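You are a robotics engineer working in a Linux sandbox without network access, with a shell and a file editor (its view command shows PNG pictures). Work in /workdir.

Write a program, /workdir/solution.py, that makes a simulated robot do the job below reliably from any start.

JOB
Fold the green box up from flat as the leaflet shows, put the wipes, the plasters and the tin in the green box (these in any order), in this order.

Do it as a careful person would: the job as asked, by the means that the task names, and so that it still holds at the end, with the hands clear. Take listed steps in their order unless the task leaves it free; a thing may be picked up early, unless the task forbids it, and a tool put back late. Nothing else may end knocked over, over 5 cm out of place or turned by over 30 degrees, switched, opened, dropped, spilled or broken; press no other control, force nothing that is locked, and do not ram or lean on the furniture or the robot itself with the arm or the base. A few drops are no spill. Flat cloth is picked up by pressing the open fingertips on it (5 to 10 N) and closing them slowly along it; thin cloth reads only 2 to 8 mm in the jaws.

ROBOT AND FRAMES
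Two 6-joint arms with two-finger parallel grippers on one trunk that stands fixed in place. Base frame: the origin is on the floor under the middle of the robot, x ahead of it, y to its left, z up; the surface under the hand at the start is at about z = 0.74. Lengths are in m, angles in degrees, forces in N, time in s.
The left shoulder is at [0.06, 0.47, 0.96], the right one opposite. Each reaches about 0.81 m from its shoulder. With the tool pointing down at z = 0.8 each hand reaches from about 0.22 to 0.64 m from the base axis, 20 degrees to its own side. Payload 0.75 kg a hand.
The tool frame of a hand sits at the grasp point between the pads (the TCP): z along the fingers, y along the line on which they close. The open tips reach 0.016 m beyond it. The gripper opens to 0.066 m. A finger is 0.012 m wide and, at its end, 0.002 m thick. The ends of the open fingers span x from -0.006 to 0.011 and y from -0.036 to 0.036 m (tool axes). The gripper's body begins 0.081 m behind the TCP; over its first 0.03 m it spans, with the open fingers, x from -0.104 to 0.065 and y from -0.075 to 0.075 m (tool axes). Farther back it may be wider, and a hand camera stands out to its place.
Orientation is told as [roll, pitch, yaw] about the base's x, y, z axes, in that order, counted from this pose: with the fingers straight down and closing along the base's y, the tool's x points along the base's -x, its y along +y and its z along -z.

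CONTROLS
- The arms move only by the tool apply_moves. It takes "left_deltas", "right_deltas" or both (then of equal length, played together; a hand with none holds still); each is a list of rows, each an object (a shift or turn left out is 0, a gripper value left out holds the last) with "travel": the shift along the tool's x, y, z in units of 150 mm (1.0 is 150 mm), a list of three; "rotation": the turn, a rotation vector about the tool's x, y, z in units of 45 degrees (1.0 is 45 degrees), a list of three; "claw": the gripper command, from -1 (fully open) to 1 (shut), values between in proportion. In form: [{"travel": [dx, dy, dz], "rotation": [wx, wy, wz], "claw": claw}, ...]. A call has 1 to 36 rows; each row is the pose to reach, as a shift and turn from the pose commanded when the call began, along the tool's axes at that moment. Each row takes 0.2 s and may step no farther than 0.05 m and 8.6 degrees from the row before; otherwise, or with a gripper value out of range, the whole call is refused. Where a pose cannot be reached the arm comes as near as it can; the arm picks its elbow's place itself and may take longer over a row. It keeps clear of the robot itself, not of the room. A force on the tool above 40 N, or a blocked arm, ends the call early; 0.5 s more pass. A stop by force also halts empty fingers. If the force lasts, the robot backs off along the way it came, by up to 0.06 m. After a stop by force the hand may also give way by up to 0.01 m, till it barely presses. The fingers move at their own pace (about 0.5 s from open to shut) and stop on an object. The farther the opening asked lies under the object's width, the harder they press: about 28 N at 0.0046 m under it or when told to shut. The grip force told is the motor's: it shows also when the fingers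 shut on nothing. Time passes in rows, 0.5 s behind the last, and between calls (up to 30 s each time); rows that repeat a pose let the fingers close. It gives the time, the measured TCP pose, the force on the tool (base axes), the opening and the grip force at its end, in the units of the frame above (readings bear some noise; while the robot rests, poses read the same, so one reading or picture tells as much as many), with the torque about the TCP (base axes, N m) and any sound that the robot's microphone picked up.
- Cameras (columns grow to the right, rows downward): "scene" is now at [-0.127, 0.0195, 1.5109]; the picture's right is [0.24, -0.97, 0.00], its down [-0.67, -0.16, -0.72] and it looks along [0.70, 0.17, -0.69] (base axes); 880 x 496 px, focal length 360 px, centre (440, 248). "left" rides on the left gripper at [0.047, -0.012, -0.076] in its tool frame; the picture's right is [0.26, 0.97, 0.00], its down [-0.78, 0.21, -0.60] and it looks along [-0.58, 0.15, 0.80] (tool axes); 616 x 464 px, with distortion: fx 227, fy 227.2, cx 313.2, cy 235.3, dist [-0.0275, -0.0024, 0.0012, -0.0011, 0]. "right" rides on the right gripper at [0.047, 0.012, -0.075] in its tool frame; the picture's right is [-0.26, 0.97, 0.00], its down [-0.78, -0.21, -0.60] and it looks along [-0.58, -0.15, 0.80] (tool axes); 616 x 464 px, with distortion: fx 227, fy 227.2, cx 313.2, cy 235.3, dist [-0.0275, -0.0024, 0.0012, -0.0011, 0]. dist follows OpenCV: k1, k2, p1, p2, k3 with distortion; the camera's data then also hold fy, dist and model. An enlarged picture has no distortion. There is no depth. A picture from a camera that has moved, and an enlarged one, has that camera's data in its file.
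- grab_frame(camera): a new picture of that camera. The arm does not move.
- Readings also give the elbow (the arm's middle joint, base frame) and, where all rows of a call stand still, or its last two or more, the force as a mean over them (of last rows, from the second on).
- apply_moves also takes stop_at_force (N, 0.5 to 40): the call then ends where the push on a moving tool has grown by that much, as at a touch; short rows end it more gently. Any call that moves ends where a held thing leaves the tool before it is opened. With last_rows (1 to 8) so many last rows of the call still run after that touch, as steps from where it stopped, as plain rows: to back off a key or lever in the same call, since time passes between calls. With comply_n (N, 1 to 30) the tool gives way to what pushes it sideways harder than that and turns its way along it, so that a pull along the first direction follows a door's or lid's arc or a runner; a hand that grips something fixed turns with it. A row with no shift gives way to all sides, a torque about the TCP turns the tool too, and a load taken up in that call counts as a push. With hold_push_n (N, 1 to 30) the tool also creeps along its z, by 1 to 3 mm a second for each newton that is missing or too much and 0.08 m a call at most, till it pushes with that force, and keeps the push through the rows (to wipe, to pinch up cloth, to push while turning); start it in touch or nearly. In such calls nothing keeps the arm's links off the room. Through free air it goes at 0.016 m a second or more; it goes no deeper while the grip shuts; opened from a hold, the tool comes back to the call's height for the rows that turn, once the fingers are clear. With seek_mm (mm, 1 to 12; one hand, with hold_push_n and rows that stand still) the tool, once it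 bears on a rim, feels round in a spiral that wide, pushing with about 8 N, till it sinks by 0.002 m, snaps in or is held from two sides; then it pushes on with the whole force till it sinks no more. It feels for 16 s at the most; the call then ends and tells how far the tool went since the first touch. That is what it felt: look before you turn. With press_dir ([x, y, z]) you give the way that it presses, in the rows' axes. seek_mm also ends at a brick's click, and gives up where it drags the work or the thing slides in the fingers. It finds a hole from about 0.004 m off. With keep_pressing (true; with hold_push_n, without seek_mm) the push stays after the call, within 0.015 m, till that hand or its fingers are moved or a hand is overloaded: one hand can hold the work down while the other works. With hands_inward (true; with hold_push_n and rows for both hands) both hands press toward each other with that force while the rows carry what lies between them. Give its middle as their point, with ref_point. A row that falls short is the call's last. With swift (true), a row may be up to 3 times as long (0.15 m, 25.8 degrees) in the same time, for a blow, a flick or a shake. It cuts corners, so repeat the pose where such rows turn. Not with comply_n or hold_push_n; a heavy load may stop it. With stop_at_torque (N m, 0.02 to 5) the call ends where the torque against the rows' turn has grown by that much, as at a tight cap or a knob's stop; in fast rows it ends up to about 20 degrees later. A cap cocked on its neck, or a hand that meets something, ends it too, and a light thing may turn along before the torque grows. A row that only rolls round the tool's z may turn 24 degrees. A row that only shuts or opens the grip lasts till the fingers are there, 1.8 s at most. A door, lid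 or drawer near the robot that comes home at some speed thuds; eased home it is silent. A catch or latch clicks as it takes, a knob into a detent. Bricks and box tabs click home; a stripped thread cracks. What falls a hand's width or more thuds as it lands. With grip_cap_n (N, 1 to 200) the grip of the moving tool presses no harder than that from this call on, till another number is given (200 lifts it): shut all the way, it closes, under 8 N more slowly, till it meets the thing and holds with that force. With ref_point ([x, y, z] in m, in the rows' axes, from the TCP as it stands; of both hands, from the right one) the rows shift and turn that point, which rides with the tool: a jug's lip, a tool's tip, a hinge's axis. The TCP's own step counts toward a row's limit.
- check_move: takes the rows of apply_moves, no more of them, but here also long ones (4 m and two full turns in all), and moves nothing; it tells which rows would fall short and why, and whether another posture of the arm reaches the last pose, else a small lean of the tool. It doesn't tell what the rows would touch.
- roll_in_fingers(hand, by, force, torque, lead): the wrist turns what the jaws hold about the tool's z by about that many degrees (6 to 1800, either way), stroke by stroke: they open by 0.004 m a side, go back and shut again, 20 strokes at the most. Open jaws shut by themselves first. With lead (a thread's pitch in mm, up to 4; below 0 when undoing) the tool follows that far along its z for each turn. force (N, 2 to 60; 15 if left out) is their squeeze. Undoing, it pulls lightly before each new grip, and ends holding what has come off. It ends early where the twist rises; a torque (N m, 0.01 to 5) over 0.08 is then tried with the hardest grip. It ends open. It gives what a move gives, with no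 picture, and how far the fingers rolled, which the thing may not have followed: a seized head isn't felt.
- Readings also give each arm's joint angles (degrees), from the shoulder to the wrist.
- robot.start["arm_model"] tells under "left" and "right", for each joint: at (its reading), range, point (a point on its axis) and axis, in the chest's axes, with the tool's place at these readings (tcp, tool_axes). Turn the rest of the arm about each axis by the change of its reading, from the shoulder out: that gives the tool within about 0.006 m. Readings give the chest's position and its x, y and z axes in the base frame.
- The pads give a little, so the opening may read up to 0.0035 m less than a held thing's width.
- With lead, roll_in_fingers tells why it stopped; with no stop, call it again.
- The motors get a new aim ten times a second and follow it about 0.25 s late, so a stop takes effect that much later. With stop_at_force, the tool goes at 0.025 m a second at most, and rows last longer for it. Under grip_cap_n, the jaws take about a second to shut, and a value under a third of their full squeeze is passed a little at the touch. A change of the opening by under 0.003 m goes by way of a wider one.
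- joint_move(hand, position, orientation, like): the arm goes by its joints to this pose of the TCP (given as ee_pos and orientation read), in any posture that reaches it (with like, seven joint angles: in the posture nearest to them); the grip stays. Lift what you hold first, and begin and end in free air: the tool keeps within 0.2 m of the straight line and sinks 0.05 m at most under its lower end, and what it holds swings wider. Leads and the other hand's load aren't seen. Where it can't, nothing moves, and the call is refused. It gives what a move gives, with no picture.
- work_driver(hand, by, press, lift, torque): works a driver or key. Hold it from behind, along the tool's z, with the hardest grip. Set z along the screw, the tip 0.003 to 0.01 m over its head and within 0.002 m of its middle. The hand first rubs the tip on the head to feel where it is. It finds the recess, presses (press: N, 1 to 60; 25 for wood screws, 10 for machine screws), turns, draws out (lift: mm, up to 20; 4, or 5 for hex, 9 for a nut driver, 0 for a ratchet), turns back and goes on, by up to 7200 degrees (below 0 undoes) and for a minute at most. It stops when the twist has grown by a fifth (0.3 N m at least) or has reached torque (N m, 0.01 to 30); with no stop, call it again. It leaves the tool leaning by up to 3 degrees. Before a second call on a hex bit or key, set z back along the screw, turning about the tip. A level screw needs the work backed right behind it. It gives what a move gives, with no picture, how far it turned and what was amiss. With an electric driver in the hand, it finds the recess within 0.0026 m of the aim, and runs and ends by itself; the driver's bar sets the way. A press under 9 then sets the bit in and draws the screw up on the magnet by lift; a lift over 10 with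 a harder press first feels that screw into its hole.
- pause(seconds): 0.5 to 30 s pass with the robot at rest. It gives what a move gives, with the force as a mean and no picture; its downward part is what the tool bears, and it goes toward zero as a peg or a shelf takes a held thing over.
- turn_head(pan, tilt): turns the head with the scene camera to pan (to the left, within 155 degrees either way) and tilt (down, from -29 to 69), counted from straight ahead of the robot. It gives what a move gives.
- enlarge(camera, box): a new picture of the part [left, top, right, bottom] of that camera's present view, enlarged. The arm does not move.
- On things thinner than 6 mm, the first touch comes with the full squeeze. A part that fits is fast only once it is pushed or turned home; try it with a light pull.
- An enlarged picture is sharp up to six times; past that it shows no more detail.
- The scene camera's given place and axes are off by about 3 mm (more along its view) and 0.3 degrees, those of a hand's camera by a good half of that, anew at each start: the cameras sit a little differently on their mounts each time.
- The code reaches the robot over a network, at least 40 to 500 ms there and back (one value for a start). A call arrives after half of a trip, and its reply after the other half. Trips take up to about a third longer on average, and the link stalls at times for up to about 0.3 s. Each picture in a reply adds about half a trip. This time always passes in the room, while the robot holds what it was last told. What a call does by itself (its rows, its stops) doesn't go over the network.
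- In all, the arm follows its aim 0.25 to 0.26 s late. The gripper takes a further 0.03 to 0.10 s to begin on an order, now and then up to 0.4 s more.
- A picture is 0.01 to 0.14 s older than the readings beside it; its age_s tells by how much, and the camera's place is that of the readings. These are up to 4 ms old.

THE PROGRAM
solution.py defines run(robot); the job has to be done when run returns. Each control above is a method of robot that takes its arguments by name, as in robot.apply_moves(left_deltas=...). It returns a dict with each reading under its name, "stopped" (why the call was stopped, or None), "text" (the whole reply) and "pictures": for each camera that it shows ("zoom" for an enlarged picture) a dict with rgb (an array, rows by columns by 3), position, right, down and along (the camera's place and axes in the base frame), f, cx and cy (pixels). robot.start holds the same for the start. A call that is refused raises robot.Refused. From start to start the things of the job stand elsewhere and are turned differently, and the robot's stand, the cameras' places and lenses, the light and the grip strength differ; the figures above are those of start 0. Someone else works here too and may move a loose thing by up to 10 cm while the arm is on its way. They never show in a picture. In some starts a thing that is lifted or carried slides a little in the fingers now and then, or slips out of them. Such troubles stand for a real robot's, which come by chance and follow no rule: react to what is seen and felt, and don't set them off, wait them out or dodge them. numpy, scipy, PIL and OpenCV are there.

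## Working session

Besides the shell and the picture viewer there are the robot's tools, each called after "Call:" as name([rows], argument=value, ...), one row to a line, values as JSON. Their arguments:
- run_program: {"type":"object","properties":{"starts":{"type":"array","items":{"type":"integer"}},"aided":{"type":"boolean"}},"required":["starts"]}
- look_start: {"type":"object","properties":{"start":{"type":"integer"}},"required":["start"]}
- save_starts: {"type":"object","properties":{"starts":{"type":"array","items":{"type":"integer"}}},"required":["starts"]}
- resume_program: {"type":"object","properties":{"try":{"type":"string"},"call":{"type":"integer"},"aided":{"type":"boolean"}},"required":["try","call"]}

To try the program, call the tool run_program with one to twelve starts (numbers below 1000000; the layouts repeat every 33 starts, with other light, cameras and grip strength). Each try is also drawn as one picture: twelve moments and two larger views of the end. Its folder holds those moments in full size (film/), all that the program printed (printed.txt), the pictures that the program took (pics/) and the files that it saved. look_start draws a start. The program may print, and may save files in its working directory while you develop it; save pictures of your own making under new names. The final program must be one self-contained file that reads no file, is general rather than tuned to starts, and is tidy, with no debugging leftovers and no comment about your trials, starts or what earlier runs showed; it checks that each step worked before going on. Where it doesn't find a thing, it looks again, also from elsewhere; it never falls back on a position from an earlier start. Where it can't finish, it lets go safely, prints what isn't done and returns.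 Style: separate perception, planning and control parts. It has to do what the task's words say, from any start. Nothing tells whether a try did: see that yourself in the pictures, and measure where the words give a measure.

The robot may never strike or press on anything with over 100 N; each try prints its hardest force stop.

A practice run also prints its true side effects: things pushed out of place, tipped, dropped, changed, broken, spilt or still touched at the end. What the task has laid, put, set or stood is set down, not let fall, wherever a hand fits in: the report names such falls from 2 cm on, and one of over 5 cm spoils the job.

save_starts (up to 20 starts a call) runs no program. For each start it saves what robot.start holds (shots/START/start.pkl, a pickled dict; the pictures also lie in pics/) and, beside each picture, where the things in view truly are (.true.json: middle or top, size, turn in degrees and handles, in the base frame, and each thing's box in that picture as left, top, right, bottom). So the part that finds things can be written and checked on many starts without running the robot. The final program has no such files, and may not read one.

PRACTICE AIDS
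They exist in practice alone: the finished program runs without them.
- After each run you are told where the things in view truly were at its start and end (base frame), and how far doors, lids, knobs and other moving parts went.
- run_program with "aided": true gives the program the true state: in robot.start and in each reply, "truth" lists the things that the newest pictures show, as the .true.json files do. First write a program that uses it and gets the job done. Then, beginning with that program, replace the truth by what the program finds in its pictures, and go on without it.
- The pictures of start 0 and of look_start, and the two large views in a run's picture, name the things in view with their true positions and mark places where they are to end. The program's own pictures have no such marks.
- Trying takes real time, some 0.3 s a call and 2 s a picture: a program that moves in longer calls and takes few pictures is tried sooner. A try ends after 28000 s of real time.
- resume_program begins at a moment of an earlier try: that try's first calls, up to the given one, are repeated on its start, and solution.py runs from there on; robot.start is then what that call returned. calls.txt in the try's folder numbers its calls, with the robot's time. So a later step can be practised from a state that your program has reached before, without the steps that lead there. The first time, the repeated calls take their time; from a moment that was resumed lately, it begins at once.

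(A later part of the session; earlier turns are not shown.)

```bash
cd /workdir; ls; grep -n "def drag" -A45 src/g_ctl.py
```

```text
__pycache__
build.py
cm.pkl
ctl.py
deck.pkl
dev.py
dv.py
e1.py
ed.py
err.pkl
ex3.py
ex4.py
ex5.py
ex6.py
g1.py
kin.py
lg.sh
lib.py
lk.py
off.py
old
pics
pr.sh
runs
shots
sol.py
solution.py
src
start0
stub.py
summ.py
t1.py
t2.py
t3.py
t4.py
t5.py
t6.py
t7.py
t8.py
t9.py
th.py
tile.py
top.py
tv.py
v
vis.py
xp.py
397:def drag(arm, poses, opening, force):
398-    """Drags what lies under both fingertips through the poses; the robot itself keeps up the push."""
399-    poses = [above(pose, 0.005) for pose in poses]
400-    arm.go(*poses[0], opening)
401-    arm.settle()
402-    arm.follow(poses[:1] * 6 + poses[1:], loaded=True, step=0.008, hold_push_n=force)
403-    arm.rise(0.07, loaded=True)
404-    arm.command(*arm.aim)
405-
406-
407:def drag_box(arm, box, path, x):
408-    drag(arm, [press_pose(box.moved(spot), x) for spot in path], FULL_OPEN, 10)
409-
410-
411-def check_footing(arm):
412-    if arm.pose[0][2] < arm.goal[0][2] - 0.009:
413-        raise Interrupted("the fingers have slipped off the card")
414-
415-
416-def hold_ears(arm, box, end, lean):
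417-    """Lands on the sloping tops of two ears and swings them in over the base, pressing harder as they go.
418-
419-    Returns how far along the ears the fingertips stand.
420-    """
421-    along = next((u for u in range(42, 52) if ear_hold(box, end, lean, u)[2] < FULL_OPEN - MM), 52)
422-    p, R, width = ear_hold(box, end, lean, along)
423-    arm.go(p + Z * 0.008, R, min(width, FULL_OPEN))
424-    arm.settle()
425-    arm.go(p, R, loaded=True)
426-    ears = [end + wall for wall in "FB"]
427-    for angles, force in zip(np.linspace([box.angle[ear] for ear in ears], [91, 91], 5), (5, 7, 9, 11, 12)):
428-        p, R, width = ear_hold(box.folded(**dict(zip(ears, angles))), end, lean, along)
429-        arm.go(p - Section(box, end).outward * force * MM / 6, R, min(width, FULL_OPEN), press=force)
430-        check_footing(arm)
431-    arm.bear(EAR_PRESS - 6, sideways=False)
432-    return along
433-
434-
435-def draw_walls_up(arm, box, end, lean, along, target):
436-    """Closes or opens the fingers that stand on the ears, which turns both long walls to the target angle."""
437-    def hold(front, back):
438-        return ear_hold(box.folded(F=front, B=back, **{end + "F": 90, end + "B": 90}), end, lean, along)
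439-
440-    start = np.array([box.angle["F"], box.angle["B"]])
441-    (p, R), opening, (p0, R0, width0) = arm.goal, arm.opening, hold(*start)
442-    count = max(1, int(abs(hold(target, target)[2] - width0) / 0.004))
443-    arm.bear(EAR_PRESS, sideways=False)
444-    for angles in np.linspace(start, [target, target], count + 1)[1:]:
445-        p1, R1, width1 = hold(*angles)
446-        arm.go(p + p1 - p0, R1 @ R0.T @ R, opening + width1 - width0, press=EAR_PRESS)
447-        check_footing(arm)
448-        arm.bear(EAR_PRESS, sideways=False)
449-        check_footing(arm)
450-
451-
452-def hold_end(arm, box, end, lean):
```

```bash
cd /workdir; cat src/g_ctl.py
```

```text
# ---------------------------------------------------------------------------------------------
# CONTROL
# ---------------------------------------------------------------------------------------------

PARK = {"left": (np.array([0.27, 0.50, 1.06]), R_DOWN), "right": (np.array([0.30, -0.45, 1.05]), R_DOWN)}
PINCH_PRESS, EAR_PRESS, CLAMP, GOODS_GRIP, CARRY_Z = 28, 18, 26, 22, TABLE_Z + 0.095
COMPLIANCE = np.array([0.8, 0.12, 0.15, 0.9, 0.3, 5.5])  # degrees per newton metre


class Interrupted(Exception):
    """A motion ended early or could not be made."""


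class OutOfReach(Interrupted):
    """The arm cannot take up a pose."""


class SagModel:
    """Learns how far the soft joints rest from their aims: an offset, a load term and friction."""

    def __init__(self, hand):
        self.hand, self.slack = hand, np.zeros(6)
        self.weights = np.r_[np.zeros(6), 0, 0.13, 0.14, 0.45, 0.3, 0, np.ones(6)]
        self.C = np.diag(np.r_[[0.15] * 6, 0, 0.03, 0.05, 0.2, 0.2, 0, [0.25] * 6] ** 2)

    def loads(self, q):
        """Gravity torques, friction bands and the fingertips' Jacobian (millimetres and degrees)."""
        p, R, axes, points = chain(self.hand, q)
        masses = ((points[1:3].mean(0), 0.8, 1), (points[2:4].mean(0), 0.9, 2), (p - 0.125 * R[:, 2], 1.0, 5))
        torque = sum(9.8 * mass * (np.cross(centre - points, -Z) * axes).sum(1) * (np.arange(6) <= last)
                     for centre, mass, last in masses)
        band = np.array([0.13, 0.13 + 0.08 * abs(torque[1]), 0.4, 0.2, 0.22, 0.17])
        return torque, band, np.r_[np.cross(axes, p + R @ TIP - points).T * RAD / MM, axes.T]

    def aim(self, q, push):
        """The aim that brings the joints to q; push tells which way each of them is moving."""
        torque, band, _ = self.loads(q)
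        offset, load, friction = self.weights.reshape(3, 6)
        return q - offset - load * torque + friction * band * push

    def advance(self, before, after):
        self.slack = np.clip(self.slack + (after - before) / self.loads(after)[1], -1, 1)

    def learn(self, aim, p, R, within=15):
        """Takes in where the hand has come to rest; tells whether that is near where it was expected."""
        torque, band, J = self.loads(aim)
        p0, R0 = chain(self.hand, aim)[:2]
        H = np.c_[J, J * torque, -J * band * self.slack]
        miss = np.r_[(p + R @ TIP - p0 - R0 @ TIP) / MM, rotvec(R @ R0.T)] - H @ self.weights
        if np.linalg.norm(miss[:3]) > within:
            return False
        self.C[:6, :6] += np.diag([0.06, 0.05, 0.05, 0.06, 0.06, 0.06]) ** 2
        K = self.C @ H.T @ np.linalg.inv(H @ self.C @ H.T + np.diag([0.7, 0.7, 0.8, 0.4, 0.4, 0.4]) ** 2)
        self.weights, self.C = self.weights + K @ miss, self.C - K @ H @ self.C
        return True


class Arm:
    """Moves one hand through true poses; a waypoint is (position, axes) with or without an opening."""

    def __init__(self, rig, hand):
        self.rig, self.hand, self.sag = rig, hand, SagModel(hand)
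        self.wanted = self.aim = None
        self.push, self.opening = np.zeros(6), FULL_OPEN
        self.pressing, self.trim, self.idle_force = 0, np.zeros(3), np.zeros(3)
        self.load = self.origin = None

    def told(self, name):
        return self.rig.readings[f"{self.hand}_{name}"]

    @property
    def partner(self):
        return next(arm for arm in self.rig.arms.values() if arm is not self)

    @property
    def reading(self):
        return np.array(self.told("ee_pos")), rpy(*self.told("orientation")), np.delete(self.told("joint angles"), 2)

    @property
    def width(self):
        return self.told("gripper_width")

    @property
    def holding(self):
        return self.load is not None and abs(self.width - self.load.size[1]) < 0.008

    def true_pose(self, reading):
        p, R = self.rig.belief.true_tool(self.hand, reading)[:2]
        return p + R @ TIP, R

    @property
    def pose(self):
        return self.true_pose(self.reading)

    @property
    def goal(self):
        return self.true_pose((*chain(self.hand, self.wanted)[:2], self.wanted))

    def joints(self, p, R):
        q, spare = self.rig.belief.as_read(self.hand, p - R @ TIP, R)[:2]
        if spare < 0.001 or (q < JOINT_LOW - [0, 0, 0, 0, 4, 0]).any() or (q > JOINT_HIGH).any():
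            raise OutOfReach("out of reach")
        return q

    def rest_here(self):
        self.aim, self.pressing = self.reading[:2], 0
        self.wanted = posture(self.hand, *self.aim)[0]

    def command(self, p, R):
        """Sets the commanded pose outright, with the elbow up; tells whether the arm went there."""
        angles = Rotation.from_matrix(R @ R_DOWN.T).as_euler("xyz", degrees=True)
        like = np.insert(posture(self.hand, p, R)[0], 2, 0)
        try:
            stopped = self.rig.call("joint_move", hand=self.hand, position=list(p), orientation=list(angles),
                                    like=list(like))["stopped"]
        except Interrupted:
            stopped = True
        self.aim = p, R
        if stopped:
            self.rest_here()
        return not stopped

    def take_over(self, pose=None):
        """Starts afresh from a known commanded pose: the present one, unless another is given."""
        if self.command(*(pose or self.reading[:2])):
            self.wanted, self.pressing = posture(self.hand, *self.aim)[0], 0

    def follow(self, way, step=0.025, loaded=False, press=0, **options):
        """Goes along straight pieces, with the jaws whichever way round is nearer.

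        loaded: the hand touches something; press: it pushes straight down with this force all the way.
        """
        rows, (p0, R0) = [], self.goal
        for p, R, *opening in way:
            R = R if R[:, 1] @ R0[:, 1] > 0 else R @ HALF_TURN
            w = rotvec(R0.T @ R)
            count = int(max(1, np.ceil(np.linalg.norm(p - p0) / step), np.ceil(np.linalg.norm(w) / 6)))
            rows += [(self.joints(p0 + (p - p0) * t, R0 @ turn(w * t)), opening[0] if opening else None)
                     for t in np.arange(1, count + 1) / count]
            p0, R0 = p, R
        self.play(rows, loaded or press > 0, press, options)

    def go(self, *waypoint, **options):
        self.follow([waypoint], **options)

    def rise(self, height, **options):
        p, R = self.goal
        self.go(p + Z * height, R, **options)

    def back_off(self, distance, **options):
        self.go(*above(self.goal, distance), **options)

    def swing_path(self, p, R, floor):
        """Joint angles on the way to a pose: all joints turn evenly, but the fingertips stay above the floor."""
        last, path = self.joints(p, R), []
        for q in np.linspace(self.wanted, last, 2 + int(np.abs(last - self.wanted).max() / 2))[1:]:
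            place, axes = self.true_pose((*chain(self.hand, q)[:2], q))
            path.append(self.joints(place + Z * (floor - place[2]), axes) if place[2] < floor - MM else q)
        return path

    def swing(self, path, opening=None, step=0.035, loaded=False):
        rows, (p0, R0) = [], chain(self.hand, self.wanted)[:2]
        for q, following in zip(path, path[1:]):
            p, R = chain(self.hand, following)[:2]
            if np.linalg.norm(p - p0) > step or np.linalg.norm(rotvec(R0.T @ R)) > 7:
                rows.append((q, opening))
                p0, R0 = chain(self.hand, q)[:2]
        self.play(rows + [(path[-1], opening)], loaded, 0, {})

    def settle(self):
        for _ in range(2):
            if np.linalg.norm(self.pose[0] - self.goal[0]) > MM:
                self.go(*self.goal)

    def bear(self, force, sideways=True):
        """Presses straight down where the hand stands, and trims the push by what the motors feel."""
        if force != self.pressing:
            self.go(*self.goal, press=force)
        for _ in range(3):
            excess = self.told("wrist_force") - self.idle_force - Z * force
            excess[:2] *= sideways
            if np.linalg.norm(excess[:2]) > 3 or excess[2] < -2.5 or min(excess[2], -self.trim[2]) > 5:
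                self.trim = np.clip(self.trim + excess * [0.5, 0.5, 0.8], -16, [16, 16, 0])
                self.go(*self.goal, press=force)

    def play(self, rows, loaded, press, options):
        last = self.wanted if press else posture(self.hand, *self.reading[:2])[0]
        before, aims = posture(self.hand, *self.aim)[0], []
        if np.abs(np.diff([self.wanted] + [q for q, _ in rows], axis=0)).max() > 90:
            raise OutOfReach("the wrist would have to wind round")
        self.trim = self.trim * (press > 0)
        rising = np.arange(self.pressing + 7, press + 7, 7).clip(max=press)
        for force, q, opening in [(force, last, None) for force in rising] + [(press, *row) for row in rows]:
            effort = (self.trim - Z * force) @ self.sag.loads(q)[2][:3] * MM / RAD
            self.push, last = np.clip(self.push + (q - last) / 0.1, -1, 1), q
            if force:
                self.push = np.where(np.abs(effort) > 0.1 * force, np.sign(effort), self.push)
            if opening is not None and (abs(opening - self.opening) > 0.0031 or opening in (0, FULL_OPEN)):
                self.opening = opening
            aim = self.sag.aim(q, self.push) + COMPLIANCE * effort
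            aims += [(between, self.opening) for between in short_steps(self.hand, before, aim)]
            before, self.pressing = aim, force
        for _ in range(len(aims) // 36 + 10):
            aims = aims and self.send(aims[:36], options) + aims[36:]
        if aims:
            self.rest_here()
            raise Interrupted("the motion is stopped again and again")
        self.wanted = last
        if not loaded:
            if not self.sag.learn(aim, *self.reading[:2]) and self.command(*self.aim):
                self.sag.learn(aim, *self.reading[:2], 40 if self.pose[0][2] > CARRY_Z else 15)
            self.idle_force = np.array(self.told("wrist_force"))

    def send(self, aims, options):
        """Plays up to 36 aims; returns those that are left where card has slid out of the jaws on the way."""
        (p0, R0), rows, before = self.aim, [], posture(self.hand, *self.aim)[0]
        for q, opening in aims:
            p, R = chain(self.hand, q)[:2]
            rows.append({"travel": list(R0.T @ (p - p0) / 0.15), "rotation": list(rotvec(R0.T @ R) / 45),
                         "claw": claw(opening)})
            self.sag.advance(before, q)
            before = q
        reply = self.rig.call("apply_moves", **{self.hand + "_deltas": rows}, **options)
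        self.aim = p, R
        if reply["stopped"]:
            row = re.search(r"row (\d+).*left the tool", reply["stopped"])
            if not row or self.load and not self.holding:
                for arm in (self, self.partner):
                    arm.rest_here()
                raise Interrupted(reply["stopped"])
            self.partner.hold_on()
            self.aim = self.reading[:2]
            (q, opening), *later = aims[min(int(row.group(1)), len(aims)) - 1:]
            return [(between, opening) for between in short_steps(self.hand, posture(self.hand, *self.aim)[0], q)] + later
        if any("reach" in key for key in reply):
            self.take_over()
            raise OutOfReach("a pose was not reached")
        return []

    def grip(self, opening, force=200):
        """Opens or shuts the jaws with the arm at rest; returns their width."""
        self.opening = opening
        if self.rig.call("apply_moves", **{self.hand + "_deltas": [{"claw": claw(opening)}]}, grip_cap_n=force)["stopped"]:
            self.aim = self.reading[:2]
            self.partner.hold_on()
        return self.width

    def hold_on(self):
        """A stop leaves both hands aiming where they stand; this takes up a press again."""
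        self.aim = self.reading[:2]
        if self.pressing:
            self.go(*self.goal, press=self.pressing)


def short_steps(hand, start, end):
    """Joint angles from start to end, so close together that each makes one row."""
    (p0, R0), (p1, R1) = chain(hand, start)[:2], chain(hand, end)[:2]
    count = 1 + int(max(np.linalg.norm(p1 - p0) / 0.047, np.linalg.norm(rotvec(R0.T @ R1)) / 8.2))
    return np.linspace(start, end, count + 1)[1:]


def claw(opening):
    return float(np.clip(1 - 2 * opening / FULL_OPEN, -1, 1))


class Rig:
    """The robot with its latest readings, its two arms and the belief about where things are."""

    def __init__(self, robot):
        self.robot, self.readings, self.belief = robot, robot.start, Belief()
        self.arms = {hand: Arm(self, hand) for hand in SHOULDER}
        self.clicks, self.overview = 0, None

    def call(self, name, **arguments):
        try:
            reply = getattr(self.robot, name)(**arguments)
        except self.robot.Refused as refusal:
            raise Interrupted(f"{name} was refused: {refusal}") from None
        if "left_ee_pos" in reply:
            self.readings = reply
        self.clicks += str(reply.get("heard")).count("click")
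        return reply

    def picture(self, camera):
        data = self.call("grab_frame", camera=camera)["pictures"][camera]
        pic = Picture(data, camera, self.arms[camera].reading if camera in self.arms else None)
        self.belief.locate(pic)
        if camera == "scene":
            self.overview = pic
        return pic

    def close_up(self, point, half=80):
        """An enlarged picture from the scene camera around a point."""
        rows, columns = self.overview.colour.shape[:2]
        halves = np.array([half * columns / rows, half])
        middle = np.clip(self.overview.project(point), halves, [columns, rows] - halves)
        frame = [int(value) for value in np.r_[middle - halves, middle + halves]]
        pic = Picture(self.call("enlarge", camera="scene", box=frame)["pictures"]["zoom"], "scene")
        self.belief.locate(pic)
        return pic


def keep_jaws(way):
    return [waypoint[:2] for waypoint in way]


def jaws_late(way):
    """The jaws answer sooner than the arm, so each opening is ordered one row later."""
    return [way[0][:2]] + [(*pose[:2], earlier[2]) for pose, earlier in zip(way[1:] + way[-1:], way)]


def take_card(arm, pose, opening, force=200):
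    """Comes down over an upright panel and shuts the jaws on it."""
    arm.go(*above(pose, 0.05), opening)
    arm.go(*pose)
    arm.settle()
    if not 0.0007 < arm.grip(0, force) < 0.008:
        raise Interrupted("no card between the fingers")


def pinch_wall(arm, box, wall, roll):
    """Pinches a lying wall between its crease and its edge, and rolls the hand so that the edge comes up."""
    section = Section(box, wall)

    def hold(height, angle, width=66):
        return section.hold(INNER, -4.5, height, angle, width)

    arm.follow([hold(40, roll), hold(6, roll)])
    arm.settle()
    arm.go(*hold(1.4, roll), loaded=True)
    arm.bear(18)
    arm.bear(18 + np.clip(PINCH_PRESS - arm.told("wrist_force")[2], 0, 11))
    width = arm.grip(0, 12) / MM
    if width > 15:
        for last, easing in ((20, 0), (44, 6)):
            arm.follow(keep_jaws(hold(1.4, angle, width - 1) for angle in np.linspace(roll, last, 7)[1:]),
                       press=arm.pressing - easing)
            roll = last
    arm.follow([hold(4, roll, width)[:2], hold(8, roll), hold(8, roll)], loaded=True)
    arm.follow([hold(25, roll / 2), hold(70, 0)])


def raise_wall(arm, box, wall):
    """With one fingertip on the base, shuts the jaws under a slanting wall so that it stands up."""
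    section, z = Section(box, wall), 1.4
    arm.follow([section.hold(INNER, -8, height, 0, 66) for height in (40, 6)])
    arm.settle()
    arm.go(*section.hold(INNER, -8, z, 1, 66), loaded=True)
    arm.bear(16)
    arm.follow(section.path(INNER, (-8, z, 1, 66), (-8, z, 5, 30), (-8, z, 30, 8)), press=16, grip_cap_n=12)
    arm.follow(section.path(INNER, (-8, z, 30, 8), (-8, 4, 30, 8), (-8, 7, 0, 48)), loaded=True)
    arm.rise(0.085)


def bend_wall(arm, box, wall):
    """Bends a wall far inward, so that it springs back to nearly upright."""
    take_card(arm, bend_pose(box, wall, box.angle[wall]), 0.036, 12)
    for start, stop in ((box.angle[wall], 128), (128, WALL_BEND), (WALL_BEND, 91)):
        arm.follow([bend_pose(box, wall, angle) for angle in np.linspace(start, stop, 12)[1:]], loaded=True)
    arm.grip(0.04)
    arm.back_off(0.06)


def fold_ear(arm, box, ear):
    """Turns an ear far inward by rolling the wrist, and lets it go where it rests."""
    take_card(arm, ear_pose(box, ear, box.angle[ear]), 0.024)
    for start, stop in ((box.angle[ear], EAR_BEND), (EAR_BEND, 84)):
        angles = np.linspace(start, stop, 2 + int(abs(stop - start) / 5.8))[1:]
        arm.follow([ear_pose(box, ear, angle) for angle in angles], loaded=True)
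    arm.grip(0.024)
    arm.rise(0.08)


def tip_box(arm, box, end, wall):
    """Stands the box on one end and lays it back, so that the table creases that end's flap."""
    take_card(arm, tip_pose(box, end, wall, 0), 0.03)
    arc = [tip_pose(box, end, wall, angle) for angle in np.linspace(0, TIPPING, 22)]
    try:
        arm.follow(arc[1:], loaded=True)
    finally:
        reached = np.argmin([np.linalg.norm(p - arm.goal[0]) for p, _ in arc])
        arm.follow(arc[reached::-1], loaded=True)
    arm.grip(0.03)
    arm.back_off(0.09)


def slide_box(arm, box, path, wall):
    """Slides the box along the path by one of its walls."""
    take_card(arm, wall_grasp(box, wall, height=36), 0.03)
    arm.follow([wall_grasp(box.moved(spot), wall, height=37.5) for spot in path[1:]], loaded=True, step=0.012)
    arm.grip(0.03)
    arm.back_off(0.08)


def drag(arm, poses, opening, force):
    """Drags what lies under both fingertips through the poses; the robot itself keeps up the push."""
    poses = [above(pose, 0.005) for pose in poses]
    arm.go(*poses[0], opening)
    arm.settle()
    arm.follow(poses[:1] * 6 + poses[1:], loaded=True, step=0.008, hold_push_n=force)
    arm.rise(0.07, loaded=True)
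    arm.command(*arm.aim)


def drag_box(arm, box, path, x):
    drag(arm, [press_pose(box.moved(spot), x) for spot in path], FULL_OPEN, 10)


def check_footing(arm):
    if arm.pose[0][2] < arm.goal[0][2] - 0.009:
        raise Interrupted("the fingers have slipped off the card")


def hold_ears(arm, box, end, lean):
    """Lands on the sloping tops of two ears and swings them in over the base, pressing harder as they go.

    Returns how far along the ears the fingertips stand.
    """
    along = next((u for u in range(42, 52) if ear_hold(box, end, lean, u)[2] < FULL_OPEN - MM), 52)
    p, R, width = ear_hold(box, end, lean, along)
    arm.go(p + Z * 0.008, R, min(width, FULL_OPEN))
    arm.settle()
    arm.go(p, R, loaded=True)
    ears = [end + wall for wall in "FB"]
    for angles, force in zip(np.linspace([box.angle[ear] for ear in ears], [91, 91], 5), (5, 7, 9, 11, 12)):
        p, R, width = ear_hold(box.folded(**dict(zip(ears, angles))), end, lean, along)
        arm.go(p - Section(box, end).outward * force * MM / 6, R, min(width, FULL_OPEN), press=force)
        check_footing(arm)
    arm.bear(EAR_PRESS - 6, sideways=False)
    return along


def draw_walls_up(arm, box, end, lean, along, target):
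    """Closes or opens the fingers that stand on the ears, which turns both long walls to the target angle."""
    def hold(front, back):
        return ear_hold(box.folded(F=front, B=back, **{end + "F": 90, end + "B": 90}), end, lean, along)

    start = np.array([box.angle["F"], box.angle["B"]])
    (p, R), opening, (p0, R0, width0) = arm.goal, arm.opening, hold(*start)
    count = max(1, int(abs(hold(target, target)[2] - width0) / 0.004))
    arm.bear(EAR_PRESS, sideways=False)
    for angles in np.linspace(start, [target, target], count + 1)[1:]:
        p1, R1, width1 = hold(*angles)
        arm.go(p + p1 - p0, R1 @ R0.T @ R, opening + width1 - width0, press=EAR_PRESS)
        check_footing(arm)
        arm.bear(EAR_PRESS, sideways=False)
        check_footing(arm)


def hold_end(arm, box, end, lean):
    """Holds the box down by the top of a locked end."""
    arm.go(*anchor_pose(box, end, lean, -3.5, 68), 0.05)
    arm.settle()
    arm.go(*anchor_pose(box, end, lean, -3.5, 59), loaded=True)
    arm.bear(12)
    check_footing(arm)


def lift_flap(arm, box, end):
    """Stands a creased end flap upright with the back of the inner finger, a curled one with the outer finger."""
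    section, keys = Section(box, end), lift_keys(box, end)
    arm.follow([section.hold(INNER, *key) for key in keys[:2]])
    arm.follow(section.path(INNER, *keys[1:]), loaded=True)


def push_flap_over(arm, box, end):
    """Bends an upright flap over the ears, and brings the outer finger up against the outer wall."""
    section = Section(box, end)
    arm.follow(section.path(INNER, *PUSH_OVER[:3]), loaded=True)
    arm.follow(jaws_late(section.path(INNER, *PUSH_OVER[2:])), loaded=True)


def roll_flap(arm, box, end, keys):
    """Turns the inner wall down between the fingers, which takes its tabs over the base to their slots."""
    section, keys, clicks = Section(box, end), PUSH_OVER[-1:] + keys, arm.rig.clicks + 2
    for pair in zip(keys, keys[1:]):
        arm.follow(section.path(INNER, *pair), loaded=True, grip_cap_n=30)
    seat_tabs(arm, box, end, clicks)


def seat_tabs(arm, box, end, clicks):
    """Clamps the double wall low down and drags it downward till the count of clicks is reached, then lets go."""
    section = Section(box, end)
    if arm.rig.clicks < clicks:
        arm.go(*end_pose(box, end, 20), loaded=True)
        arm.grip(0, CLAMP)
    for z in (14, 10, *range(8, -12, -2)):
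        if arm.rig.clicks >= clicks or arm.told("wrist_force")[2] > 33 or section.measure(arm.pose[0])[1] < 6:
            break
        arm.go(*end_pose(box, end, z), loaded=True, step=0.002 if z > 8 else 0.0002)
    arm.go(*end_pose(box, end, section.measure(arm.pose[0])[1]), loaded=True)
    for opening in (0.016, 0.03, FULL_OPEN):
        arm.grip(opening)
    arm.go(*end_pose(box, end, 125))


def press_end(arm, box, end):
    """Comes down astride a rolled-in end whose tabs have not clicked, and seats them."""
    arm.go(*end_pose(box, end, 72), 0.032)
    arm.settle()
    arm.go(*end_pose(box, end, 20))
    seat_tabs(arm, box, end, arm.rig.clicks + 2)


def pick_up(arm, thing, grasp):
    """Comes down round one of the goods, shuts the jaws on it and lifts it over the box's rim."""
    pose = grasp.pose(thing)
    arm.go(*grasp.hover(thing, thing.top + grasp.dip + 0.008))
    arm.settle()
    arm.go(*pose, step=0.01)
    arm.grip(0, GOODS_GRIP)
    arm.load, arm.origin = thing, pose
    if not arm.holding:
        raise Interrupted(f"{thing.name}: not between the fingers")
    arm.follow([at_height(pose, pose[0][2] + 0.012), grasp.hover(thing, CARRY_Z)], step=0.012)


def set_down(arm, pose):
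    """Lowers the load till it stands, opens the jaws just enough and rises."""
    arm.go(*at_height(pose, CARRY_Z))
    arm.settle()
    arm.go(pose[0] + Z * 0.03, pose[1], step=0.012)
    arm.settle()
    arm.follow([(pose[0] + Z * 0.006, pose[1]), (pose[0] - Z * 0.002, pose[1])], loaded=True, step=0.008)
    if not arm.holding:
        raise Interrupted(f"{arm.load.name}: slipped out")
    arm.grip(arm.load.size[1] + RELEASE)
    arm.load = None
    arm.follow([(pose[0] + Z * 0.025, pose[1]), at_height(pose, TRAVEL_Z)], step=0.012)


FOLDS = {"pinch": pinch_wall, "raise": raise_wall, "bend": bend_wall, "ear": fold_ear, "tip": tip_box, "press": press_end}
```

```bash
cd /workdir; cat src/h_job.py
```

```text
# ---------------------------------------------------------------------------------------------
# JOB
# ---------------------------------------------------------------------------------------------

HEAD_VIEWS = ((10, 55), (-15, 60), (35, 55))
CALIBRATION_VIEWS = ((0, 0), (22, 55), (-22, -55), (0, 20))
SHIFTS = np.array([(0, 0, 0), (20, 0, 0), (-20, 0, 0), (0, 14, 0), (0, -14, 0)]) * MM
SURE, UNSURE, FOUND, STILL_THERE = 0.25, 0.6, 0.7, 0.5
UPRIGHT, LEANING_OUT, LEANING_IN = 89, 87, 90.6
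PINCH_ROLLS = (-2.0, -1.4, -2.6)
ATTEMPTS = {"pinch": 10, "raise": 5, "tuck": 6}


class Unfinished(Exception):
    """The job cannot be carried on."""


class Job:
    def __init__(self, robot):
        self.rig = Rig(robot)
        self.left, self.right = self.rig.arms["left"], self.rig.arms["right"]
        self.planner, self.calibrated, self.attempts, self.clicks = None, set(), Counter(), Counter()
        self.outside, self.inside, self.packed = {}, {}, set()

    @property
    def box(self):
        return self.rig.belief.box

    @property
    def latched(self):
        """The ends whose two tabs have clicked."""
        return [end for end in "LR" if self.clicks[end] >= 2]

    def travel(self, arm, p, R, opening=None, floor=TRAVEL_Z, **options):
        """Takes a hand to a pose through free air, by way of its parking place if need be."""
        here, axes = arm.goal
        if np.linalg.norm(p - here) < 0.03 and np.linalg.norm(rotvec(axes.T @ R)) < 20:
            return arm.go(p, R, opening, **options)
        if here[2] < floor - 0.005:
            arm.rise(floor - here[2])
        high = p + Z * max(0, floor - p[2])
        path = arm.swing_path(high, R, floor)
        if self.planner and not self.planner.is_clear(arm.hand, [arm.wanted] + path):
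            arm.swing(arm.swing_path(PARK[arm.hand][0], arm.goal[1], floor), opening, **options)
            path = arm.swing_path(high, R, floor)
        arm.swing(path + ([arm.joints(q, R) for q in np.linspace(high, p, 9)] if high[2] > p[2] else []), opening, **options)

    def park(self, arm):
        if np.linalg.norm(arm.goal[0] - PARK[arm.hand][0]) > 0.03:
            arm.swing(arm.swing_path(*PARK[arm.hand], min(TRAVEL_Z, arm.goal[0][2])))
            arm.command(*arm.aim)

    def let_go(self):
        """Puts back what a hand carries, opens the jaws a little and lifts both hands clear."""
        for arm in self.rig.arms.values():
            try:
                if arm.holding:
                    self.travel(arm, *at_height(arm.origin, CARRY_Z), floor=CARRY_Z)
                    set_down(arm, arm.origin)
            except Interrupted:
                arm.take_over()
            arm.load = None
            try:
                if arm.width < 0.025:
                    arm.grip(0.03)
                elif arm.told("grip_force") > 3:
                    arm.grip(min(arm.width + 0.01, FULL_OPEN))
                if arm.goal[0][2] < TRAVEL_Z:
                    arm.back_off(0.03, loaded=True)
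                    arm.grip(FULL_OPEN)
                    arm.rise(max(TRAVEL_Z - arm.goal[0][2], 0))
                    arm.rise(0.02)
            except Interrupted:
                arm.take_over()

    def survey(self):
        """Parks the hands, finds the blank and maps the table."""
        for arm in self.rig.arms.values():
            arm.take_over(PARK[arm.hand])
            self.park(arm)
        ahead = Box(np.r_[0.35, 0.0, 0, np.zeros(len(HINGES))])
        for pan, tilt in HEAD_VIEWS:
            self.rig.call("turn_head", pan=pan, tilt=tilt)
            spot = search_box(ahead, self.rig.picture("scene"), np.arange(-90, 90, 4), 0.6)
            belief = self.rig.belief.copy()
            belief.assume(np.arange(15), ahead.moved(spot).state, [0.01, 0.01, 3] + [1] * len(HINGES))
            sighting = sight_box(belief, [self.rig.close_up(belief.box.p, 100)])
            if sighting.doubt < UNSURE:
                self.rig.belief = sighting.belief
                self.planner = Planner(self.rig, TableMap(self.rig.overview, self.box))
                return
        raise Unfinished("the flat box was not found")

    def pictures(self, point, arms):
        return [self.rig.close_up(point + Z * 0.03)] + [self.rig.picture(arm.hand) for arm in arms]

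    def sight(self, prior, pics, changed=(), reaches=(16, 10, 6, 4, 3)):
        """Fits a belief to the pictures; what is latched is known, an end that has not clicked may have sprung out."""
        prior = prior.copy()
        prior.loosen(BOX, [0.0005, 0.0005, 0.2] + [0.3] * len(HINGES))
        for end in self.latched:
            prior.expect(0.5, **locked_angles(end))
        if len(self.latched) == 2:
            prior.expect(1.2, F=87, B=87)
        for pic in pics[1:]:
            prior.loosen(ARM[pic.source], ARM_DRIFT)
        priors, changed = [prior], [part for part in changed if part[0] not in self.latched]
        for end in "LR":
            if end in changed and is_locked(prior.box, end):
                curled = prior.box.folded(**curled_angles(end))
                priors.append(prior.copy())
                priors[-1].expect(6, **curled_angles(end) | sprung_back(curled))
        return max((sight_box(prior, pics, changed, reaches) for prior in priors), key=lambda sighting: sighting.score)

    def observe(self, arms, changed=()):
        """Updates the belief from where the hands are; tells whether the box showed well enough for that."""
        sighting = self.sight(self.rig.belief, self.pictures(self.box.p, arms), changed)
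        unmoved = np.abs((sighting.box.state - self.box.state)[:3] / [0.003, 0.003, 1.5]).max() < 1
        if seen := sighting.doubt < (UNSURE if unmoved else SURE):
            self.rig.belief = sighting.belief
        return seen

    def look(self, arms, changed=()):
        if not self.observe(arms, changed):
            self.look_again(changed)

    def look_again(self, changed=()):
        """Takes the hands out of the way and searches for the box, from one view after another."""
        self.let_go()
        self.park(self.right)
        self.expect_change(**sprung_back(self.box))
        for attempt, (pan, tilt) in enumerate(HEAD_VIEWS):
            self.park(self.left)
            self.rig.call("turn_head", pan=pan, tilt=tilt)
            found = self.box.moved(search_box(self.box, self.rig.picture("scene"), np.arange(-60, 61, 3), 0.16 + 0.1 * attempt))
            pics = self.pictures(found.p, [])
            if view := self.planner.view_pose("left", found.p):
                self.travel(self.left, *view, FULL_OPEN)
                pics.append(self.rig.picture("left"))
            sightings = []
            for shift in SHIFTS:
                prior = self.rig.belief.copy()
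                prior.assume(np.arange(3), [*found.point("base", shift)[:2], found.yaw], [0.01, 0.01, 3])
                sightings.append(self.sight(prior, pics, ALL_PARTS if attempt else changed))
                if sightings[-1].doubt < SURE / 2:
                    break
            best = max(sightings, key=lambda sighting: sighting.score)
            if best.doubt < (SURE, 0.4, UNSURE)[attempt]:
                self.rig.belief = best.belief
                return
        raise Unfinished("the box cannot be made out")

    def calibrate(self, arm):
        """Looks at the box from several sides, which shows how the arm's readings err."""
        if arm.hand in self.calibrated:
            return
        self.count(f"calibrating the {arm.hand} arm", 3)
        self.park(arm.partner)
        seen = 0
        for roll, spin in CALIBRATION_VIEWS:
            view = self.planner.view_pose(arm.hand, self.box.p, roll, spin)
            if view:
                self.travel(arm, *view, FULL_OPEN)
                reaches = (40, 40, 25, 12, 8, 4, 3)[2 * (seen > 1):]
                sighting = self.sight(self.rig.belief, self.pictures(self.box.p, [arm]), reaches=reaches)
                if sighting.doubt < SURE:
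                    self.rig.belief, seen = sighting.belief, seen + 1
        if seen < 2:
            raise Interrupted(f"the {arm.hand} camera does not show the box")
        self.calibrated.add(arm.hand)

    def get_ready(self, ways):
        """Brings the hands to where their ways begin and makes sure that the box is still in place."""
        before, arms = self.box, [self.rig.arms[way.hand] for way in ways]
        for arm in arms:
            self.calibrate(arm)
        if self.right not in arms:
            self.park(self.right)
        for arm, way in zip(arms, ways):
            self.travel(arm, *way.start(before))
        self.look(arms)
        at_start = all(np.linalg.norm(arm.goal[0] - way.start(self.box)[0]) < 0.015 for arm, way in zip(arms, ways))
        return at_start and abs(self.box.yaw - before.yaw) < 5

    def expect_change(self, spot=None, **angles):
        belief = self.rig.belief
        belief.assume(np.arange(3), self.box.state[:3] if spot is None else spot, [0.01, 0.01, 5])
        belief.loosen(slice(3, 15), [2] * len(HINGES))
        belief.expect(6, **angles)

    def move_box(self, way, path):
        if not self.get_ready([way]):
            return
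        path = path + np.outer(np.linspace(1, 0, len(path)), self.box.state[:3] - path[0])
        (slide_box if "wall" in way.options else drag_box)(self.left, self.box, path, **way.options)
        self.expect_change(path[-1])
        self.look([self.left])

    def fold(self, step, way):
        if self.get_ready([way]):
            options = dict(way.options)
            if step.kind == "pinch":
                options["roll"] = PINCH_ROLLS[(self.attempts[step.name] - 1) % 3] if self.box.angle[step.part] < 8 else 0
            FOLDS[step.kind](self.left, self.box, step.part, **options)
            self.expect_change(**step.result)
            self.look([self.left], [step.part])

    def walls_held(self, end, **angles):
        """With this end's flap held up, looks at the box; returns the long walls' angles, or None if they do not show."""
        self.expect_change(**angles, **{end + "o": 88}, **dict.fromkeys(EARS, 90))
        if not self.observe([self.left, self.right], ("F", "B", other(end))):
            return None
        walls = [self.box.angle[wall] for wall in "FB"]
        if self.box.angle[end + "o"] < 70 or min(walls) < 77:
            raise Interrupted("the walls have not come up")
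        return walls

    def square_up(self, end, lean, along):
        """Draws both long walls upright by the far ears: leaning either way, they keep the flap from going home."""
        for target in (UPRIGHT - 3, UPRIGHT, UPRIGHT, UPRIGHT):
            draw_walls_up(self.right, self.box, other(end), lean, along, target)
            walls = self.walls_held(end, F=target + 1, B=target + 1)
            if not walls or LEANING_OUT < min(walls) and max(walls) < LEANING_IN:
                return

    def tuck(self, step, ways):
        """Locks one end with the left hand while the right hand holds the other end."""
        if not self.get_ready(ways):
            return
        end, held, curled = step.part, other(step.part), is_curled(self.box, step.part)
        if is_locked(self.box, held):
            hold_end(self.right, self.box, held, **ways[1].options)
            lift_flap(self.left, self.box, end)
            self.walls_held(end)
        else:
            along = hold_ears(self.right, self.box, held, **ways[1].options)
            lift_flap(self.left, self.box, end)
            self.square_up(end, along=along, **ways[1].options)
        if not curled:
            push_flap_over(self.left, self.box, end)
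        roll_flap(self.left, self.box, end, ROLL_CURLED if curled else ROLL_IN)
        self.right.back_off(0.07, loaded=True)
        self.right.command(*self.right.aim)
        self.expect_change(**step.result, **{held + "F": 85, held + "B": 85})
        self.look([self.left, self.right], [end, held])

    def count(self, name, limit):
        self.attempts[name] += 1
        if self.attempts[name] > limit:
            raise Unfinished(f"gave up on: {name}")
        print(f"{self.rig.readings['time']:4.0f} s  {name}")

    def make_room(self, steps, margin):
        """Moves the box if the steps have too little margin where it is and more elsewhere; tells whether it did."""
        move = f"move the box to {steps[0].name}"
        if margin >= ENOUGH or self.attempts[move] >= 6:
            return False
        way, path, better = self.planner.relocation(self.box, steps)
        if better < margin + 0.006 or len(path) < 2:
            return False
        self.attempts[move] += 1
        self.move_box(way, path)
        return True

    def next_fold(self, groups):
        """Does one of the folds that are due, or moves the box to where it can be done."""
        rated = [(step, *self.planner.best_ways(step, self.box, 0.012 if step.kind == "tuck" else 0.04)) for step in groups[0]]
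        step, ways, margin = max(rated, key=lambda option: option[2])
        if self.make_room([later for group in groups for later in group], margin):
            return
        if margin < -0.005:
            raise Unfinished(f"no place found to {step.name}")
        self.count(step.name, ATTEMPTS.get(step.kind, 5))
        clicks, before = self.rig.clicks, self.box
        try:
            self.tuck(step, ways) if step.kind == "tuck" else self.fold(step, ways[0])
        except Interrupted as reason:
            print(f"Interrupted ({step.name}):", reason)
            self.attempts[f"{step.name} in vain"] += isinstance(reason, OutOfReach)
            self.look_again(step.touches)
        finally:
            self.clicks[step.part] += self.rig.clicks - clicks
        self.attempts[f"{step.name} in vain"] += not step.has_advanced(before, self.box)
        if self.attempts[f"{step.name} in vain"] >= 2:
            self.planner.setbacks.append((step.name, self.box.state[:3]))
            del self.attempts[f"{step.name} in vain"]

    def fold_box(self):
        while groups := folds_to_do(self.box, self.latched):
            try:
                self.calibrate(self.left)
                self.next_fold(groups)
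            except Interrupted as reason:
                print("Interrupted:", reason)
                self.look_again()

    @property
    def things(self):
        """The goods where they were last seen; those inside the box move with it."""
        return self.outside | {name: thing.carried(ORIGIN, frame_of(self.box)) for name, thing in self.inside.items()}

    def note(self, thing):
        self.forget(thing.name)
        if self.box.room_inside(thing.p) > 0:
            self.inside[thing.name] = thing.carried(frame_of(self.box), ORIGIN)
        else:
            self.outside[thing.name] = thing

    def forget(self, name):
        self.outside.pop(name, None)
        self.inside.pop(name, None)

    def searching_pictures(self, last):
        """Pictures of the table: as things stand, then with the hands aside, then from the hands' own cameras."""
        yield self.rig.picture("scene")
        for arm in self.rig.arms.values():
            self.park(arm)
        for pan, tilt in HEAD_VIEWS[::-1]:
            self.rig.call("turn_head", pan=pan, tilt=tilt)
            yield self.rig.picture("scene")
        for place in [self.box.p] + ([last.p] if last else []):
            for arm in self.rig.arms.values():
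                if view := self.planner.view_pose(arm.hand, place):
                    self.travel(arm, *view, FULL_OPEN)
                    yield self.rig.picture(arm.hand)
                    self.park(arm)

    def find(self, name):
        """Searches for one of the goods, in one picture after another."""
        last = self.things.get(name)
        for pic in self.searching_pictures(last):
            for place in likely_places(name, pic):
                thing, sureness = sight_thing(name, place, self.rig.close_up(place, 45) if pic.source == "scene" else pic, self.box)
                if sureness > FOUND:
                    return self.note(thing)
                if last and sureness > STILL_THERE and np.linalg.norm(thing.p - last.p) < 0.012:
                    return self.note(last.placed(np.r_[thing.p[:2], last.p[2]], last.R))
        self.forget(name)
        raise Unfinished(f"the {name} cannot be found")

    def check(self, thing, spread, arm, scene=True):
        """Fits a thing to the hand's view of it, else to the scene camera's; None if it is not there."""
        for camera in (arm.hand, "scene")[:1 + scene]:
            pic = self.rig.close_up(thing.p, 45) if camera == "scene" else self.rig.picture(camera)
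            seen, sureness = fit_thing(thing, spread, [Patches(thing.name, pic)], self.box)
            if sureness > FOUND:
                return seen
        return None

    def packing(self, name):
        thing, others = self.things[name], [thing for thing in self.things.values() if thing.name != name]
        slot = free_slot(thing, [local for local in self.inside.values() if local.name != name])
        pitches = [pitch for pitch in PITCHES if releases(slot, pitch)]
        return Packing(thing, self.planner.grasps(thing, [self.box, *others], pitches), slot)

    def pull_out(self, thing):
        """Draws one of the goods from a place where the jaws cannot get round it."""
        self.count(f"pulling the {thing.name} within reach", 3)
        if not (way := self.planner.pull(thing)):
            raise Unfinished(f"no way found to take the {thing.name}")
        arm = self.rig.arms[way.hand]
        self.calibrate(arm)
        self.park(arm.partner)
        self.travel(arm, way.points[0], way.axes[0], 0.03)
        if self.check(thing, AT_REST, arm):
            drag(arm, list(zip(way.points[1:], way.axes[1:])), 0.03, 6)

    def approach(self, arm, thing, grasp):
        """Comes down toward one of the goods, looking on the way; returns it as last seen, or None if it has moved."""
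        self.travel(arm, *grasp.hover(thing, TRAVEL_Z), grasp.opening)
        for height in (TRAVEL_Z, thing.top + grasp.dip + 0.025):
            arm.go(*grasp.hover(thing, height))
            seen = self.check(thing, AT_REST, arm)
            if not seen or np.linalg.norm(seen.p - thing.p) > 0.015:
                return arm.go(*grasp.hover(thing, TRAVEL_Z))
            thing = seen.placed(seen.p, thing.R) if thing.round else seen
        return thing

    def transfer(self, step, way):
        """Carries one of the goods to its slot, and looks before taking it and before setting it down."""
        arm, (grasp, release) = self.rig.arms[way.hand], way.options.values()
        self.calibrate(arm)
        self.park(arm.partner)
        try:
            if not (thing := self.approach(arm, step.thing, grasp)):
                return
            pick_up(arm, thing, grasp)
        except Interrupted:
            self.planner.missed.append((step.thing.name, grasp.pose(step.thing)[1]))
            raise
        self.travel(arm, *at_height(way.start(self.box), CARRY_Z), floor=CARRY_Z)
        if not arm.holding:
            raise Interrupted(f"{thing.name}: slipped out")
        if not self.observe([arm]):
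            raise Interrupted("the box is not where it was")
        slot = step.slot.carried(ORIGIN, frame_of(self.box))
        pose = release.pose(slot)
        held = slot.carried(pose, arm.pose)
        seen = self.check(held, IN_HAND, arm, scene=False) or held
        set_down(arm, (pose[0] + held.p - seen.p, pose[1]))
        self.expect_change()
        self.look([arm])
        seen = self.check(slot, ANYHOW, arm)
        if seen and lies_in(self.box, seen):
            self.note(seen)
            self.packed.add(thing.name)

    def next_transfer(self, name):
        """Puts one of the goods into the box, or moves the box to where that and what follows can be done."""
        self.find(name)
        step = self.packing(name)
        if lies_in(self.box, step.thing) and not (self.outside and step.grasps):
            return self.packed.add(name)
        if not step.grasps:
            return self.pull_out(step.thing)
        later = [self.packing(other) for other in self.outside if other != name]
        steps = [step] + [other for other in later if other.grasps]
        ways, margins = zip(*(self.planner.best_ways(other, self.box, WANTED) for other in steps))
        first = not self.inside and not self.attempts[f"move the box to {step.name}"]
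        if self.make_room(steps, min(margins) if first else margins[0]):
            return
        if margins[0] < -0.005:
            raise Unfinished(f"no place found to {step.name}")
        self.transfer(step, ways[0][0])

    def pack(self, name):
        while name not in self.packed:
            self.count(f"packing the {name}", 10)
            try:
                self.next_transfer(name)
            except Interrupted as reason:
                print(f"Interrupted (pack the {name}):", reason)
                self.look_again()

    def find_goods(self):
        """With the hands aside, looks where the box and the goods are, and which of them no longer lie in it."""
        for arm in self.rig.arms.values():
            self.park(arm)
        self.look([])
        for name in GOODS:
            try:
                self.find(name)
            except Unfinished as reason:
                print("Not seen:", reason)
        self.packed = {name for name in self.packed if name in self.inside}

    def pack_goods(self):
        self.find_goods()
        for _ in range(2):
            for name in GOODS:
                try:
                    self.pack(name)
                except Unfinished as reason:
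                    print("Left for now:", reason)
            self.find_goods()
            if len(self.packed) == len(GOODS):
                break

    def report(self):
        folds = [step.name for group in folds_to_do(self.box, self.latched) for step in group] if self.planner else ["all"]
        missing = [f"folding the box ({', '.join(folds)})"] if folds else []
        missing += [f"putting the {name} in" for name in GOODS if name not in self.packed]
        print("Not done: " + "; ".join(missing) if missing else "Done: the box is folded and holds all three goods.")

    def run(self):
        try:
            self.survey()
            self.fold_box()
            self.pack_goods()
        except (Unfinished, Interrupted) as reason:
            print("Stopped:", reason)
            self.let_go()
        self.report()


def run(robot):
    Job(robot).run()
```

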